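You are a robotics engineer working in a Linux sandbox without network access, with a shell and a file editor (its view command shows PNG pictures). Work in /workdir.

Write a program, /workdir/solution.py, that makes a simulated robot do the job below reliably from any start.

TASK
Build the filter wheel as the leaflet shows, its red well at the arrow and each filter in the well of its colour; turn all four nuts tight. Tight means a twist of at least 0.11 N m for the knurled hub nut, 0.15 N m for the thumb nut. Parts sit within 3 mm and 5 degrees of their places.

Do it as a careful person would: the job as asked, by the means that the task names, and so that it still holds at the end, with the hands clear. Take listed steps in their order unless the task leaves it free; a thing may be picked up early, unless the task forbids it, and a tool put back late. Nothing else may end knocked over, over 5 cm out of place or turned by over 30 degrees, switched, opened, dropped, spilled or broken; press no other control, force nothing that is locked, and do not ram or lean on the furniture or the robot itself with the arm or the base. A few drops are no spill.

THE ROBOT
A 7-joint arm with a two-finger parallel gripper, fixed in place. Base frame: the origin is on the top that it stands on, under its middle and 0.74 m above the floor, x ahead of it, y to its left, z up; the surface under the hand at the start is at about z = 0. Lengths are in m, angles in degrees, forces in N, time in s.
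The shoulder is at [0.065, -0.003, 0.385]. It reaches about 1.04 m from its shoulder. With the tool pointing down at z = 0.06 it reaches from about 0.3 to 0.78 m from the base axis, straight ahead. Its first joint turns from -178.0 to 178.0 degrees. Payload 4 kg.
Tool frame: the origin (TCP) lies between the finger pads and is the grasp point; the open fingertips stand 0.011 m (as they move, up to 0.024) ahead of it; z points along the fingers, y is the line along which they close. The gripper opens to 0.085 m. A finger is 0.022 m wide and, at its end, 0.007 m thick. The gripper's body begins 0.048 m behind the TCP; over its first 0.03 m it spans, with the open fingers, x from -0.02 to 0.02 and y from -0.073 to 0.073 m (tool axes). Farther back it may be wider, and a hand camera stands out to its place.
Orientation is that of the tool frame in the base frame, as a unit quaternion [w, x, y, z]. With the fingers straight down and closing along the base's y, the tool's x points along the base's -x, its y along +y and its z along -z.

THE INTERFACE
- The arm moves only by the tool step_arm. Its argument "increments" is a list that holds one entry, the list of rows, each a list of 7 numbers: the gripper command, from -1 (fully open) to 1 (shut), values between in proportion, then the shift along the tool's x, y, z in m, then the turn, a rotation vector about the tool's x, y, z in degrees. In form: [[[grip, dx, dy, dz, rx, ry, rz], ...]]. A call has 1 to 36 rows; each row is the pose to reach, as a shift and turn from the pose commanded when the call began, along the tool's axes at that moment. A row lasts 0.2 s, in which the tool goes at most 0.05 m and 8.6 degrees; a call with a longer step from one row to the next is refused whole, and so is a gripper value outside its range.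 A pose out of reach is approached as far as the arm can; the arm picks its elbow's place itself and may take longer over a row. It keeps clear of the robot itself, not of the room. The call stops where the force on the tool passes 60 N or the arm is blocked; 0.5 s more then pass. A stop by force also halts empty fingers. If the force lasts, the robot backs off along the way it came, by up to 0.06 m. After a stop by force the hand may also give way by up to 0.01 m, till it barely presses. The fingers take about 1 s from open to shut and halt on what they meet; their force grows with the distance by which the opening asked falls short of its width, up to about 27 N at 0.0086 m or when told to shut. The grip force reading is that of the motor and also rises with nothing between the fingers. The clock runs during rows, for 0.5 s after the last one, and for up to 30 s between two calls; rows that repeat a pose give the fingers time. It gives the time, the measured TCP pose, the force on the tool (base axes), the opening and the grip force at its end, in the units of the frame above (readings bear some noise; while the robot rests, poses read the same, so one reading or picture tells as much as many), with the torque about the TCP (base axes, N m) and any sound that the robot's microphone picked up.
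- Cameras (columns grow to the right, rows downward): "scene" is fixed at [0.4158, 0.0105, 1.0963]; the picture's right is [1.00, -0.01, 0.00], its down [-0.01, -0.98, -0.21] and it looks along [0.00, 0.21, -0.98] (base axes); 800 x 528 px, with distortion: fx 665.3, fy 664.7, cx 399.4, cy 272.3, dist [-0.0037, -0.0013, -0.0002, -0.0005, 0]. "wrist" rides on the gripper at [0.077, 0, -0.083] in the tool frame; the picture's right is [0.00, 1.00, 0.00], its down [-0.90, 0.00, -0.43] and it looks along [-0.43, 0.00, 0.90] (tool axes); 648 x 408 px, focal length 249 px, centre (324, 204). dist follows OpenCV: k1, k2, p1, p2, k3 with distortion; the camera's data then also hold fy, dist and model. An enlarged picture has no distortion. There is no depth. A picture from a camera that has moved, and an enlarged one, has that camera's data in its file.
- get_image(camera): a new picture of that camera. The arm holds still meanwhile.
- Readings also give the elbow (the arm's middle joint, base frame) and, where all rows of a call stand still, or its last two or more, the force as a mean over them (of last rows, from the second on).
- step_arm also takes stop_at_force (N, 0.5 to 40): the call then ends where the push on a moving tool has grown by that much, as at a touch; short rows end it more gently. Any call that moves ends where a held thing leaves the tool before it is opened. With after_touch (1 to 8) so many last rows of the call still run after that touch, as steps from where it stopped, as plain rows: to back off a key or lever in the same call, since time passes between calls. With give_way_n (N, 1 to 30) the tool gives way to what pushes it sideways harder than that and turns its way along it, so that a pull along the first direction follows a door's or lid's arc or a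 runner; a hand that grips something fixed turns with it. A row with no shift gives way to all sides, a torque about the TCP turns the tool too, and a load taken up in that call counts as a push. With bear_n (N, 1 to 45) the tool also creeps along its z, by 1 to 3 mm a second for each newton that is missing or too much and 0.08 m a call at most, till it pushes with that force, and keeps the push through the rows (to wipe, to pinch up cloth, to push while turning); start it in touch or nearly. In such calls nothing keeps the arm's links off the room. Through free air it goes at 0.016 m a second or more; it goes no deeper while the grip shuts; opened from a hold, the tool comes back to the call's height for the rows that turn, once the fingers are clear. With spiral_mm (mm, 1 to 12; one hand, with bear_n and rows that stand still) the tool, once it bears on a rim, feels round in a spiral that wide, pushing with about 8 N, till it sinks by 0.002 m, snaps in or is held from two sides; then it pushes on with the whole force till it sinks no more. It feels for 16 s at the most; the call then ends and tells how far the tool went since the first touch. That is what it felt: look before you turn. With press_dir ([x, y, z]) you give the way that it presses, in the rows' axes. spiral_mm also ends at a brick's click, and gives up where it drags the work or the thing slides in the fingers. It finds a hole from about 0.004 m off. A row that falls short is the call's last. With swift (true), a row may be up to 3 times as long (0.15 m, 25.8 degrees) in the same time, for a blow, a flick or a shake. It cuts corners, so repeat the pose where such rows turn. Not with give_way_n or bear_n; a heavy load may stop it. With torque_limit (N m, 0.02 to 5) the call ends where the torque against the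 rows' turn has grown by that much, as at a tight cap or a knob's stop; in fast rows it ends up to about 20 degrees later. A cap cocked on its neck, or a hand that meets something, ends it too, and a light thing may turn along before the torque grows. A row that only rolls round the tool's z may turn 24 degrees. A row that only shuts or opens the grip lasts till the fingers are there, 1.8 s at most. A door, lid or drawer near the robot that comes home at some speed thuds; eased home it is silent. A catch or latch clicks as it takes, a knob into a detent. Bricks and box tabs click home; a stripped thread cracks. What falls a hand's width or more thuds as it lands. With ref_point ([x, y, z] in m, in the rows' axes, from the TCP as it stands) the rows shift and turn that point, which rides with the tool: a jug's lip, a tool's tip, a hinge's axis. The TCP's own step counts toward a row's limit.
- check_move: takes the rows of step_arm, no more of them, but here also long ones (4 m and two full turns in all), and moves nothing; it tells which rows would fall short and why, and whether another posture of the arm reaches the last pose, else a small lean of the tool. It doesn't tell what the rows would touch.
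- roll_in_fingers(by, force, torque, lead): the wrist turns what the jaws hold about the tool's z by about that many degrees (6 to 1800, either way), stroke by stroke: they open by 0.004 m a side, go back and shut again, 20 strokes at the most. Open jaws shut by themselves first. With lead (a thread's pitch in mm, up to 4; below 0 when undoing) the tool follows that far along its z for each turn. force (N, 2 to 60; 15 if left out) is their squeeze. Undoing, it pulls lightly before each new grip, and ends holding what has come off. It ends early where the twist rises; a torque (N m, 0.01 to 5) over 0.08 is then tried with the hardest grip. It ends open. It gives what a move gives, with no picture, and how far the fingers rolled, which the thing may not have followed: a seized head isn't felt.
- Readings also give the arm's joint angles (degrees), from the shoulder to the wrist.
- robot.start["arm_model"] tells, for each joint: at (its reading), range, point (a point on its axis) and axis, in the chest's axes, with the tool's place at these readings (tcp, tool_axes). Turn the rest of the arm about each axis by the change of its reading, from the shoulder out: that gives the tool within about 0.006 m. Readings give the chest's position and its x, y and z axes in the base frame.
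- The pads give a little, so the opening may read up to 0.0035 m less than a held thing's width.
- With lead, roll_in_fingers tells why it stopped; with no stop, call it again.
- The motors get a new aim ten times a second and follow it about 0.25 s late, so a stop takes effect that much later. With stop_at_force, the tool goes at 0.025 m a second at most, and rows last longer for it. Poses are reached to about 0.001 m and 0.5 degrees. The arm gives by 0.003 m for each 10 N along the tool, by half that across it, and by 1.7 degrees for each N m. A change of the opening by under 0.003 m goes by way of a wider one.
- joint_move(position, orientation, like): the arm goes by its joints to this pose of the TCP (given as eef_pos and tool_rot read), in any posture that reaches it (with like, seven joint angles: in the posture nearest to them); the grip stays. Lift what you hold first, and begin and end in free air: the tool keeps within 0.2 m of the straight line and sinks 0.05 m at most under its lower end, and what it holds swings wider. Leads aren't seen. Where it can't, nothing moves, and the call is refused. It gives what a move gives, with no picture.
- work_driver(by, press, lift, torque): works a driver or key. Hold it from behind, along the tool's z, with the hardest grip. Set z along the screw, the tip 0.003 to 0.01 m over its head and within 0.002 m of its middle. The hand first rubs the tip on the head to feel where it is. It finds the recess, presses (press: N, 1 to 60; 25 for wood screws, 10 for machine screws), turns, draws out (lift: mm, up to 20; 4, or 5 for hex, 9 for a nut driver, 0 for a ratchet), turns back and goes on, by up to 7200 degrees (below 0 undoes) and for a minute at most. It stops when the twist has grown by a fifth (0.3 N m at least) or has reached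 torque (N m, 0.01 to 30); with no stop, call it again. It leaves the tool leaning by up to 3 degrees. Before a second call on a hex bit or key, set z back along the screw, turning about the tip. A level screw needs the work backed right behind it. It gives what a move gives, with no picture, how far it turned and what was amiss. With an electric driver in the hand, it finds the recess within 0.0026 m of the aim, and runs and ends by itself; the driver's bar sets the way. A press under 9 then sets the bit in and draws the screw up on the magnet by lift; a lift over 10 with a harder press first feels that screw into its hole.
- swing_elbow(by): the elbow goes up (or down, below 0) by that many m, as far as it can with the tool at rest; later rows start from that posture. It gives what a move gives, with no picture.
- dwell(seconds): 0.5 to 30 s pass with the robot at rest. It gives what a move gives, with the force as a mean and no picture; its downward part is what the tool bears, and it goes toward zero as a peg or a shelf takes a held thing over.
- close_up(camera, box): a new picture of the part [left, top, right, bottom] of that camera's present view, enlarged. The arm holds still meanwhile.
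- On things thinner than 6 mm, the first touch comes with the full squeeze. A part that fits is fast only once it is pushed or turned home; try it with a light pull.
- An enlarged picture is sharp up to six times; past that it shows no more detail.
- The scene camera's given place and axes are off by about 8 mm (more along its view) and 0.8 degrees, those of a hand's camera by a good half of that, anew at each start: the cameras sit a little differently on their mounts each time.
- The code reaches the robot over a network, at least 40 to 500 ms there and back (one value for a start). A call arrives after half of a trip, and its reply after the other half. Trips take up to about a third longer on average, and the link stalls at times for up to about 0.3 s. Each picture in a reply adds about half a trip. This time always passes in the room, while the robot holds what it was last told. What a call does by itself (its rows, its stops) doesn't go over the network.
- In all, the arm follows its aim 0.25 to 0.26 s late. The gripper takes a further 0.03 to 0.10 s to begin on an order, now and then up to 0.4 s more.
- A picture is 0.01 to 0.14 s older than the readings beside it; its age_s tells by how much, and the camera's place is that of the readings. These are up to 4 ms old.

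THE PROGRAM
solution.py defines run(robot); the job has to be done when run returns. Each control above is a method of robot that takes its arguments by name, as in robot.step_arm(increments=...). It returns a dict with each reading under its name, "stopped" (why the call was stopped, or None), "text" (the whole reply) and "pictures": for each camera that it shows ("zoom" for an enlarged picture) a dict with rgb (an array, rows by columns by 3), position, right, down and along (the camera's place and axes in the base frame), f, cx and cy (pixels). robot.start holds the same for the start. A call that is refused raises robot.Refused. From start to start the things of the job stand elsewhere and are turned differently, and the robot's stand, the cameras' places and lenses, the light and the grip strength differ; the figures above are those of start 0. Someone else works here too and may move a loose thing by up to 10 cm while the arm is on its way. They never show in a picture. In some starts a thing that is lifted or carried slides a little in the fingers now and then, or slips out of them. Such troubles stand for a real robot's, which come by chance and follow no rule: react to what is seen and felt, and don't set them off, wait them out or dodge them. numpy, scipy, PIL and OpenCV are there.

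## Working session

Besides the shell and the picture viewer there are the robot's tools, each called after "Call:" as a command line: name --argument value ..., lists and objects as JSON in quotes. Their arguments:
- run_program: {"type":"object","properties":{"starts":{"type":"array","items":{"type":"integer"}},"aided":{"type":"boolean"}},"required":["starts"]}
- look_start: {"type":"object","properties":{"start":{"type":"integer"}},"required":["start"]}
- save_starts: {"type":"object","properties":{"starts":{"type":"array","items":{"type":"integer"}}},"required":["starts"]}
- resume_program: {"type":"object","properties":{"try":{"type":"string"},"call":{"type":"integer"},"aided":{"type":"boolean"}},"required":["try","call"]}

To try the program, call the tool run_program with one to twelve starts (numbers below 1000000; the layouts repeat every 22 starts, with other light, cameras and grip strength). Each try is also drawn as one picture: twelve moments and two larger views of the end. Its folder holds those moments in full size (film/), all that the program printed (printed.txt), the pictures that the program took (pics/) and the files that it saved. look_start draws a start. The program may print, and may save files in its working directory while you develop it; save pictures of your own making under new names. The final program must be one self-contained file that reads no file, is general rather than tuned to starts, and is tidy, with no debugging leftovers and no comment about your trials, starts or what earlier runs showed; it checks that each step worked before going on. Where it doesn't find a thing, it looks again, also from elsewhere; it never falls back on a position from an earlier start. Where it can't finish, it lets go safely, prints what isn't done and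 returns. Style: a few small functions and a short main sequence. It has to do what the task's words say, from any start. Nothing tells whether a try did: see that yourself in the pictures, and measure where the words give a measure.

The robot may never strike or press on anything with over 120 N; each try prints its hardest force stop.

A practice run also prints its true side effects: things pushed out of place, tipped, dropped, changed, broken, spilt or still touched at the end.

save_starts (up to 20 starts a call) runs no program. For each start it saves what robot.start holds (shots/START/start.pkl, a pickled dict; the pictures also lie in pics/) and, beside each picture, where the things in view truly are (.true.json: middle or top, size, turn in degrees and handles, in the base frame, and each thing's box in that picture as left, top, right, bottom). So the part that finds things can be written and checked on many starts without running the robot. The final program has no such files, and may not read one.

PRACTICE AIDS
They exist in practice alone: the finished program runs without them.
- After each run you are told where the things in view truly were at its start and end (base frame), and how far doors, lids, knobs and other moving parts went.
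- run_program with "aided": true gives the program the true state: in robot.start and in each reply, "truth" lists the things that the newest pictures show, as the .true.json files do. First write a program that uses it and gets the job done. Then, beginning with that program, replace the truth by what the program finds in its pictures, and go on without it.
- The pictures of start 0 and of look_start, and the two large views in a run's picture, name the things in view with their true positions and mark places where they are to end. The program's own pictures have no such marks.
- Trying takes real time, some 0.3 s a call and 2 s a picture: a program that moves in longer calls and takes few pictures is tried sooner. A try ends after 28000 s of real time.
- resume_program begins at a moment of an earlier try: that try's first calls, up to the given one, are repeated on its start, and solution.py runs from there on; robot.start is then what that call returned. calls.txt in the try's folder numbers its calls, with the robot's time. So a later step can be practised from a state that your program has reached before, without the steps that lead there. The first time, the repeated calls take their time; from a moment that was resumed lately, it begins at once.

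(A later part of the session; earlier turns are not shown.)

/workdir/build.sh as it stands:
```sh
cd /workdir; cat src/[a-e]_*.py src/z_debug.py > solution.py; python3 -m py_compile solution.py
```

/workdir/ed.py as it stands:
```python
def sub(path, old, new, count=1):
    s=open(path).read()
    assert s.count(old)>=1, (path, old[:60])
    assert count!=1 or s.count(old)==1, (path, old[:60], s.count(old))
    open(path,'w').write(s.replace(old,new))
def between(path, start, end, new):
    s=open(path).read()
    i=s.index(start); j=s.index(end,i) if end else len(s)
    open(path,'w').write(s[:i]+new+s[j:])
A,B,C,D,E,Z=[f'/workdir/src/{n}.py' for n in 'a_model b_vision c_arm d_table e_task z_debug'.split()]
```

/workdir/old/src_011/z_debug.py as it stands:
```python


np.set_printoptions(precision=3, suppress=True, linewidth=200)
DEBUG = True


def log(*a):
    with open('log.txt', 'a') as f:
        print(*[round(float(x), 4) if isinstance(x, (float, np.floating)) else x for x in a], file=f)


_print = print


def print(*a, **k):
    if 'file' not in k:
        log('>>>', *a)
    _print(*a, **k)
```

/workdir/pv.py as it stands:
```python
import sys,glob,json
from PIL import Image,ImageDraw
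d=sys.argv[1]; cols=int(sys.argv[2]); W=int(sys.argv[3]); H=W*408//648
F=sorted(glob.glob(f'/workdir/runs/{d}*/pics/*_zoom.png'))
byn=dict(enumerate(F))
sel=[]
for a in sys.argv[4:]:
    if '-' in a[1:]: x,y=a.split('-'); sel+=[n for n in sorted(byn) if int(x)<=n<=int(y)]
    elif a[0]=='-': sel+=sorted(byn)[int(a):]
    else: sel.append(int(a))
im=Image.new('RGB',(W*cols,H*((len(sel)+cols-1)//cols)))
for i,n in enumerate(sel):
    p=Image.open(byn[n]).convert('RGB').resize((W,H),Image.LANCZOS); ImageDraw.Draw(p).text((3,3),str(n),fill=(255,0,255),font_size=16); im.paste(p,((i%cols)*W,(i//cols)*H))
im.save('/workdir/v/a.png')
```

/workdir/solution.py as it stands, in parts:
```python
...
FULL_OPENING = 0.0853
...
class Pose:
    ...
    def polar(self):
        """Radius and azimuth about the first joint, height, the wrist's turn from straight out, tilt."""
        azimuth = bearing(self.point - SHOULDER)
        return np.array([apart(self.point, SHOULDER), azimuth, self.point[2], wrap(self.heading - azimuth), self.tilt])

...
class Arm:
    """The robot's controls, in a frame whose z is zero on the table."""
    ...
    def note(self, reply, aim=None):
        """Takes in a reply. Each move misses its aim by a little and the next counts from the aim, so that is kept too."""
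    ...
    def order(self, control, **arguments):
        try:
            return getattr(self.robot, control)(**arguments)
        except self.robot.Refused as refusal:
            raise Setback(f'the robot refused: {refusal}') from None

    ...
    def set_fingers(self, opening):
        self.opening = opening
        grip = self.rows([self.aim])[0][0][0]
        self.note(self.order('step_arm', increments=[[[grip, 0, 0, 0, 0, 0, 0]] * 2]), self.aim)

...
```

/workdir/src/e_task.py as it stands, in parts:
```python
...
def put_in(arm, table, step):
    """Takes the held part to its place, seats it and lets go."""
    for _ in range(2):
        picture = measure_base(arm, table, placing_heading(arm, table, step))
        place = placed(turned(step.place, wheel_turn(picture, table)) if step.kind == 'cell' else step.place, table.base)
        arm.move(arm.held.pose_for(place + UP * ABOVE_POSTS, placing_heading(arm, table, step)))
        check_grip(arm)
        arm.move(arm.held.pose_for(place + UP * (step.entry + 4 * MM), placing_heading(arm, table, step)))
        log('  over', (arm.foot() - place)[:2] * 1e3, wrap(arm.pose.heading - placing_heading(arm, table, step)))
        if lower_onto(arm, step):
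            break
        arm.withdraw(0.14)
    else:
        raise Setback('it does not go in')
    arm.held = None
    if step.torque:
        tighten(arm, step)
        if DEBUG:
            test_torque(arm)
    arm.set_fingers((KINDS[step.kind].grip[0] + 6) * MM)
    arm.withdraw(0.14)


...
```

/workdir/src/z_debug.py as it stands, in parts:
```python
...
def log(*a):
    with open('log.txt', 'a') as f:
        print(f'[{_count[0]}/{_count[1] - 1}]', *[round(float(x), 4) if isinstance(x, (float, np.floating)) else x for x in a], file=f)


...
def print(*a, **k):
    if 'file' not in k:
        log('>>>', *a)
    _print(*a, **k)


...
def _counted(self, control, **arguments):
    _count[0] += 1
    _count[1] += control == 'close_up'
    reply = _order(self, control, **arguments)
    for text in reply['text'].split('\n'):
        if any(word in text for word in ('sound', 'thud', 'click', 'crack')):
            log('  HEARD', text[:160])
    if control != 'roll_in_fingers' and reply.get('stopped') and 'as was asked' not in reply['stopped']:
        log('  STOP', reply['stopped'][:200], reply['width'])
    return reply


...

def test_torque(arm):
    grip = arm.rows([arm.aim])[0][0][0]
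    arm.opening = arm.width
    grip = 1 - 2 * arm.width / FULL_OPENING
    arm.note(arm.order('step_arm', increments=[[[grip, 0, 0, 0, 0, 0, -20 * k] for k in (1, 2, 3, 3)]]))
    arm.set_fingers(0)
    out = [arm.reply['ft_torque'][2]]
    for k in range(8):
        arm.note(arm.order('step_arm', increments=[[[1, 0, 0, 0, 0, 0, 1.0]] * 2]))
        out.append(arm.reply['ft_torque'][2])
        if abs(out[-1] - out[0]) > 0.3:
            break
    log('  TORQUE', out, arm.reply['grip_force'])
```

```bash
cd /workdir; grep -h -e '>>>' -e DONE -e TORQUE -e STOP -e HEARD -e spiral runs/014_start10*/log.txt | cut -c1-180
```

```text
[59/25] DONE bush 98.1 real 142 cpu 27
[81/32] DONE wheel 128.7 real 185 cpu 32
[103/39] DONE green cell 157.6 real 225 cpu 36
[125/46] DONE yellow cell 185.0 real 260 cpu 41
[146/53] DONE red cell 212.5 real 298 cpu 46
[167/60] DONE white cell 238.7 real 338 cpu 50
[188/67] DONE purple cell 265.3 real 381 cpu 54
[225/78] DONE blue cell 315.1 real 444 cpu 63
[250/86] DONE disc 348.1 real 492 cpu 66
[281/92]   TORQUE [0.03, 0.02, 0.06, -0.02, 0.05, 0.0, -0.02, -0.04, -0.04] 36.8
[284/93] DONE hub nut 563.0 real 929 cpu 70
[306/100] DONE spacer 595.6 real 994 cpu 74
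[328/107] DONE spacer 628.5 real 1045 cpu 77
[350/114] DONE spacer 661.8 real 1104 cpu 81
[357/117] >>> cover: it is no longer where it was seen 670.9 [0.618 0.368 0.048] 0.0523
[387/127] DONE cover 707.0 real 1173 cpu 90
[434/137]   TORQUE [-0.08, 0.12, 0.06, -0.01, 0.04, 0.04, 0.02, 0.0, -0.02] 36.7
[437/138] DONE thumb nut 939.7 real 1680 cpu 96
[468/144]   TORQUE [0.0, 0.05, 0.05, 0.01, 0.05, -0.03, 0.03, 0.03, -0.02] 36.8
[471/145] DONE thumb nut 1151.8 real 2161 cpu 100
[501/151]   TORQUE [-0.02, -0.06, 0.03, -0.01, 0.0, 0.02, 0.0, -0.03, -0.03] 36.8
[504/152] DONE thumb nut 1365.6 real 2664 cpu 103
[504/152] >>> The filter wheel is built.
[44/21] DONE bush 72.8 real 107 cpu 21
[67/28] DONE wheel 103.1 real 151 cpu 25
[104/39] DONE green cell 150.1 real 210 cpu 34
[124/46] DONE yellow cell 174.4 real 243 cpu 38
[162/57] DONE red cell 224.8 real 310 cpu 46
[182/64] DONE white cell 249.1 real 343 cpu 50
[219/75] DONE purple cell 294.6 real 403 cpu 58
[240/82] DONE blue cell 319.7 real 438 cpu 63
[281/94] DONE disc 366.1 real 511 cpu 69
[311/100]   TORQUE [0.0, 0.11, 0.08, 0.03, 0.02, -0.03, 0.06, -0.02, -0.01] 31.7
[314/101] DONE hub nut 577.6 real 947 cpu 73
[338/109] DONE spacer 609.6 real 1006 cpu 77
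[361/116] DONE spacer 638.7 real 1053 cpu 80
[380/122]   STOP stopped in row 3: it sank and bears again, or is held from two sides; the commanded pose is now the measured one 0.0151
[380/122]   spiral stopped in row 3: it sank and bears again, or is held from two sides; the commanded pose is now the measured one
[384/123] DONE spacer 675.9 real 1130 cpu 84
[407/130] DONE cover 705.1 real 1175 cpu 88
[438/136]   TORQUE [0.06, -0.01, 0.06, 0.04, -0.06, 0.03, -0.03, -0.08, -0.02] 32.1
[441/137] DONE thumb nut 923.0 real 1677 cpu 92
[472/143]   TORQUE [0.0, 0.09, 0.08, 0.04, 0.06, 0.06, -0.02, 0.02, -0.02] 31.7
[475/144] DONE thumb nut 1128.4 real 2176 cpu 96
[505/150]   TORQUE [-0.01, 0.02, 0.03, -0.01, 0.01, 0.04, 0.02, -0.02, -0.02] 31.8
[508/151] DONE thumb nut 1332.5 real 2667 cpu 98
[508/151] >>> The filter wheel is built.
```

```bash
cd /workdir; grep -n roll runs/014_start101/calls.txt | head -4; grep -e ' roll' -e touch -e over -e wheel runs/014_start101/log.txt | cut -c1-160 | head -70; cat src/[a-e]_*.py src/z_debug.py > solution.py; cat >> solution.py <<'EOF'


def run(robot):
    arm = Arm(robot)
    print(robot.start['text'][-700:])
    def nut():
        r = robot.get_image(camera='wrist')
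        return [(t['centre'], t['yaw']) for t in r.get('truth', []) if 'hub' in t['name'] or 'filter wheel' in t['name']]
    print('start', nut(), arm.polar)
    grip = 1 - 2 * arm.width / FULL_OPENING
    arm.note(arm.order('step_arm', increments=[[[grip, 0, 0, 0, 0, 0, -20 * k] for k in (1, 2, 3, 4, 5, 6, 6)]]))
    arm.set_fingers(0)
    print('gripped', nut(), arm.polar[3], arm.width)
    for limit in (0.06, 0.09, 0.12, 0.15, 0.18, 0.22):
        r = arm.note(arm.order('step_arm', increments=[[[1, 0, 0, 0, 0, 0, 1.0 * k] for k in range(1, 21)]], torque_limit=limit))
        d = robot.dwell(seconds=1)
        print(limit, r['stopped'], r['ft_torque'], d['ft_torque'], round(arm.polar[3], 1), nut())
        arm.set_fingers(0.032)
        arm.set_fingers(0)
EOF
```

```text
299:299 450.2 s roll_in_fingers
300:300 522.3 s roll_in_fingers
301:301 562.4 s roll_in_fingers
426:426 787.4 s roll_in_fingers
[38/20]   over [0.66  0.475] -0.1811
[41/20]   touch True 0.0001 [0.6, -1.2, 1.2]
[48/23]   sight wheel [-0.473 -0.318  0.155  0.175] 1.0236
[48/23] located wheel black [-5.163  4.546 -0.155] [170.902 335.139 -89.845] 0.8161
[51/24]   sight wheel [ 0.765 -0.215  0.014  0.357] 0.8231
[55/25]   sight wheel [ 0.366 -0.02  -0.035  0.511] 0.679
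[60/27]   sight wheel [ 0.973  0.005 -2.048  0.233] 0.7527
[61/27]   over [-0.505 -0.227] -0.0542
[64/27]   touch True 0.1002 [1.6, 0.0, -2.2]
[67/28]   sight wheel [ 0.058  0.244 -0.411  0.384] 0.9835
[67/28] DONE wheel 103.1 real 151 cpu 25
[96/37]   wheel -0.25 0.8609
[99/38]   over [-0.577 -0.765] 0.2607
[101/38]   touch False -0.3978 [-0.5, -1.0, 1.5]
[117/44]   wheel -1.0 0.8122
[120/45]   over [0.99  0.243] -0.0328
[121/45]   touch True 2.2003 [-0.1, -0.2, 0.6]
[154/55]   wheel -2.0 0.9071
[157/56]   over [ 0.342 -0.519] 0.1174
[159/56]   touch False -0.899 [-0.5, 1.2, 4.3]
[175/62]   wheel 0.0 0.8875
[178/63]   over [-1.166  0.168] 0.2527
[179/63]   touch False -0.2987 [-1.1, -0.4, 1.8]
[211/73]   wheel 0.0 0.8032
[214/74]   over [-0.217 -0.4  ] -0.0543
[216/74]   touch False -0.3994 [0.1, 0.3, 1.6]
[232/80]   wheel 0.25 0.949
[235/81]   over [-0.95   1.025] -0.0258
[237/81]   touch False -0.2982 [-0.4, 0.0, 0.8]
[242/83]   wheel 0.75 0.9899
[275/93]   over [-0.192 -0.74 ] -0.1444
[278/93]   touch True 0.4011 [0.9, 0.1, 1.3]
[297/100]   over [-0.443 -0.033] 0.0071
[298/100]   touch True 0.4003 [-0.2, 0.0, 0.7]
[299/100]   roll 930.0 None [0.4   0.299 0.091] -210.4051 None
[300/100]   roll 900.0 None [0.4   0.299 0.089] -210.9165 None
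[301/100]   roll 309.0 the twist at the wrist rose to the torque asked for [0.4   0.299 0.089] -117.0014 None
[332/108]   over [-0.122 -0.211] 0.3252
[335/108]   touch True -0.1035 [-0.8, -0.2, 0.1]
[355/115]   over [-0.599 -0.344] -0.2606
[358/115]   touch True -0.0999 [-0.1, -0.2, -0.6]
[377/122]   over [-0.645  0.096] 0.0031
[379/122]   touch True 41.4009 [-0.7, 0.7, 0.2]
[381/122]   touch True -0.1876 [-1.3, 0.9, -0.1]
[388/125]   sight cover [-0.024  0.521  0.034  0.166] 0.9322
[388/125] located cover black [ 1.329  1.481 -0.034] [ 611.097  353.199 -106.966] 0.8299
[391/126]   sight cover [-0.249 -0.096 -0.056  0.138] 0.7613
[395/127]   sight cover [-0.516 -0.269  0.021  0.131] 0.6857
[400/129]   sight cover [-0.492 -0.027  0.185  0.128] 0.7212
[401/129]   over [0.53  0.107] 0.202
[404/129]   touch True -0.3975 [-0.1, -1.1, 0.7]
[407/130]   sight cover [ 0.096 -0.12   0.543  0.039] 0.7271
[407/130] DONE cover 705.1 real 1175 cpu 88
[424/136]   over [-0.682 -0.858] 0.0373
[425/136]   touch True -0.0983 [-0.3, 1.0, -3.0]
[426/136]   roll 920.0 None [0.399 0.378 0.09 ] -200.1167 None
[427/136]   roll 900.0 None [0.398 0.378 0.089] -200.6225 None
[428/136]   roll 438.0 the twist at the wrist rose to the torque asked for [0.398 0.378 0.088] -61.4177 None
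[458/143]   over [ 1.032 -0.048] 0.1124
[459/143]   touch True -0.0993 [-0.6, 0.5, -1.0]
[460/143]   roll 940.0 None [0.326 0.243 0.092] -219.7643 None
[461/143]   roll 900.0 None [0.326 0.243 0.09 ] -219.8932 None
[462/143]   roll 335.0 the twist at the wrist rose to the torque asked for [0.326 0.243 0.089] -158.2058 None
[491/150]   over [-0.689  1.006] 0.1214
[492/150]   touch True -0.1006 [0.3, -0.2, 0.3]
[493/150]   roll 930.0 None [0.476 0.246 0.089] -210.1683 None
[494/150]   roll 900.0 None [0.476 0.246 0.088] -210.4846 None
[495/150]   roll 335.0 the twist at the wrist rose to the torque asked for [0.476 0.247 0.086] -157.1504 None
[508/151] >>> The filter wheel is built.
[510/152]   wheel 0.75 0.594
```

Call:
resume_program --try "014_start101" --call 301 --aided true

```text
start 101: the program ran to its end; ended at 611 s after 34 calls; force stops 0; side effects: fw hub nut is still touched; picture: runs/015_start101/film.png
truly, at the start (base frame, m): wheel base middle [0.4, 0.301, 0.035], turned 1.0 degrees; bronze bush middle [0.448, 0.164, 0.006], turned 11.0 degrees; filter wheel middle [0.171, 0.336, 0.009], turned -90.0 degrees; filter cell middle [0.882, 0.44, 0.008], turned 44.0 degrees; filter cell middle [0.395, 0.453, 0.008], turned -19.0 degrees; filter cell middle [0.786, 0.194, 0.008], turned 151.0 degrees; filter cell middle [0.695, 0.195, 0.008], turned -176.0 degrees; filter cell middle [0.811, 0.258, 0.008], turned -87.0 degrees; filter cell middle [0.664, 0.08, 0.008], turned -139.0 degrees; clamp disc middle [0.264, 0.074, 0.007], turned 10.0 degrees; spacer sleeve middle [0.154, 0.471, 0.019], turned -153.0 degrees; spacer sleeve middle [0.068, 0.363, 0.019], turned -142.0 degrees; spacer sleeve middle [0.193, 0.501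, 0.019], turned -139.0 degrees; wheel cover middle [0.621, 0.35, 0.009], turned -107.0 degrees; knurled hub nut middle [0.283, 0.157, 0.006], turned -105.0 degrees; thumb nut middle [0.493, 0.14, 0.007], turned -132.0 degrees
truly, at the end (base frame, m): wheel base middle [0.4, 0.301, 0.035], turned 1.0 degrees; filter wheel middle [0.4, 0.299, 0.037], turned 2.0 degrees; filter cell middle [0.402, 0.255, 0.039], turned 107.0 degrees; filter cell middle [0.439, 0.279, 0.039], turned -100.0 degrees; filter cell middle [0.438, 0.323, 0.039], turned 170.0 degrees; filter cell middle [0.399, 0.344, 0.039], turned -102.0 degrees; filter cell middle [0.362, 0.32, 0.039], turned -134.0 degrees; filter cell middle [0.363, 0.276, 0.039], turned -115.0 degrees; clamp disc middle [0.4, 0.3, 0.053], turned 32.0 degrees; spacer sleeve middle [0.154, 0.471, 0.019], turned -153.0 degrees; spacer sleeve middle [0.068, 0.363, 0.019], turned -142.0 degrees; spacer sleeve middle [0.193, 0.501, 0.019], turned -139.0 degrees; wheel cover middle [0.621, 0.35, 0.009], turned -107.0 degrees; knurled hub nut middle [0.4, 0.299, 0.066], turned 45.0 degrees; thumb nut middle [0.493, 0.14, 0.007], turned -132.0 degrees; thumb nut middle [0.559, 0.102, 0.007], turned -64.0 degrees
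t: 575.7
eef_pos: [0.3999, 0.2995, 0.0901]
tool_rot: [0.002, -0.581, 0.814, -0.008]
contact_force: [0.1, -0.2, -0.7]
mean force: [-0.25, 0.1, 0.15]
ft_torque: [0.03, -0.01, -0.02]
width: 0.0361
grip_force: 0.1
joint angles: [62.8, 49.5, 31.8, 106.6, -41.4, 35.7, -114.2]
elbow: [0.2112, 0.2821, 0.6554]
chest position: [-0.0, 0.0, 0.3848]
chest axes: [[1.0, 0.0, 0.0], [0.0, 1.0, 0.0], [0.0, 0.0, 1.0]]
fingers rolled: 515.0
strokes: 5
stopped: the twist at the wrist rose to the torque asked for
start [([0.4, 0.299, 0.037], 2.0), ([0.4, 0.299, 0.066], 48.0)] [   0.453   41.385    0.09  -150.352    0.346]
gripped [([0.4, 0.299, 0.037], 2.0), ([0.4, 0.299, 0.066], 48.0)] -30.264057451786186 0.0256
0.06 stopped in row 2: the torque grew by the amount asked; the commanded pose is now the measured one [0.02, 0.03, -0.05] [0.04, 0.01, -0.07] -30.6 [([0.4, 0.299, 0.037], 2.0), ([0.4, 0.299, 0.066], 47.0)]
0.09 stopped in row 3: the torque grew by the amount asked; the commanded pose is now the measured one [-0.01, 0.02, -0.07] [0.05, -0.03, -0.03] -30.6 [([0.4, 0.299, 0.037], 2.0), ([0.4, 0.299, 0.066], 46.0)]
0.12 stopped in row 2: the torque grew by the amount asked; the commanded pose is now the measured one [-0.02, -0.02, -0.04] [-0.01, 0.02, -0.04] -30.9 [([0.4, 0.299, 0.037], 2.0), ([0.4, 0.299, 0.066], 46.0)]
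0.15 stopped in row 3: the torque grew by the amount asked; the commanded pose is now the measured one [0.02, 0.0, -0.02] [0.03, 0.02, -0.05] -31.2 [([0.4, 0.299, 0.037], 2.0), ([0.4, 0.299, 0.066], 46.0)]
0.18 stopped in row 3: the torque grew by the amount asked; the commanded pose is now the measured one [-0.03, -0.02, -0.02] [0.03, 0.0, -0.04] -31.7 [([0.4, 0.299, 0.037], 2.0), ([0.4, 0.299, 0.066], 46.0)]
0.22 stopped in row 3: the torque grew by the amount asked; the commanded pose is now the measured one [0.05, 0.04, -0.08] [0.0, -0.01, -0.04] -31.9 [([0.4, 0.299, 0.037], 2.0), ([0.4, 0.299, 0.066], 46.0)]
```

```bash
cd /workdir; sed -n '/^\[350/,/^\[387/p' runs/014_start100/log.txt | cut -c1-150; python3 pv.py 014_start100 3 560 115-123
```

```text
[350/114]   sight spacer [-0.438 -0.553  0.     0.   ] 0.6532
[350/114] DONE spacer 661.8 real 1104 cpu 81
[354/116]   sight cover [-0.447 -0.167  0.194 -0.282] 0.8997
[354/116] located cover black [-0.953  3.475 -0.194] [617.516 368.368   4.194] 0.6559
[357/117]   sight cover [ 0.944 -2.402  0.832  2.406] 0.0482
[357/117] >>> cover: it is no longer where it was seen 670.9 [0.618 0.368 0.048] 0.0523
[364/120] NOT THERE Thing(kind='cover', pose=array([0.618, 0.368, 4.194]), colour='black', score=0.6559240409796273)
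[368/122]   sight cover [-0.331  0.123  0.384 -0.485] 0.8538
[368/122] located cover black [ 0.281  0.213 -0.384] [698.235 325.155   2.384] 0.7195
[371/123]   sight cover [0.333 0.036 0.183 0.039] 0.7516
[374/123] picked [ 0.716 26.997  0.031 40.     0.   ] err [-0.435  0.345  0.661] width 0.0421
[375/124]   sight cover [ 0.367 -0.293 -0.172 -0.05 ] 0.5648
[378/125]   base [ 0.281  0.525 -0.066] [51.12 45.88]
[380/126]   sight cover [ 0.215 -0.273  0.232 -0.293] 0.5803
[381/126]   over [ 0.402 -0.272] 0.1861
[384/126]   touch True -0.1008 [0.2, 0.7, -2.2]
[387/127]   sight cover [ 0.325 -0.364 -0.584 -0.161] 0.6344
```

View /workdir/v/a.png

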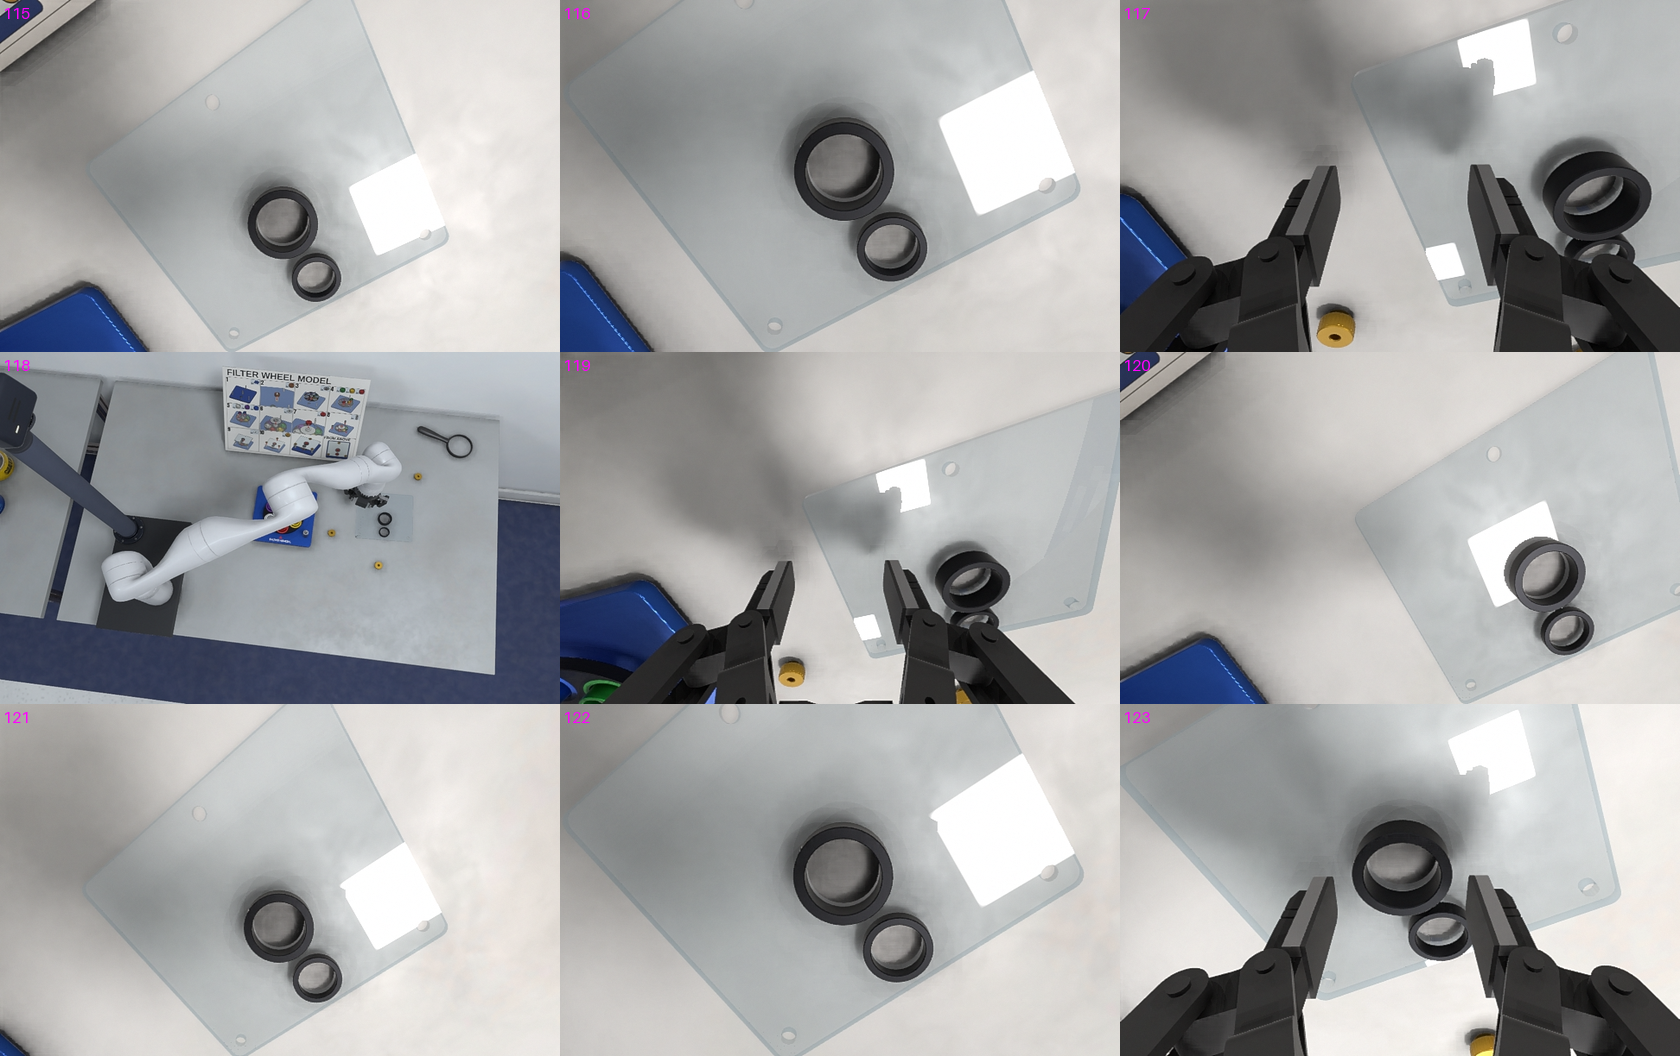

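```bash
cd /workdir; python3 - <<'EOF'
from ed import *
between(Z,"def test_torque(arm):",None,'''def test_torque(arm, step):
    grip = 1 - 2 * arm.width / FULL_OPENING
    arm.note(arm.order('step_arm', increments=[[[grip, 0, 0, 0, 0, 0, -20 * k] for k in (1, 2, 3, 3)]]))
    arm.set_fingers(0)
    r = arm.note(arm.order('step_arm', increments=[[[1, 0, 0, 0, 0, 0, 0.7 * k] for k in range(1, 21)]], torque_limit=step.torque - 0.02))
    log('  TORQUE', step.torque - 0.02, r['stopped'])
''')
sub(E,"test_torque(arm)","test_torque(arm, step)")
sub(Z,"'as was asked' not in reply['stopped']","'asked' not in reply['stopped']")
EOF
sh build.sh
```

```text
(no output)
```

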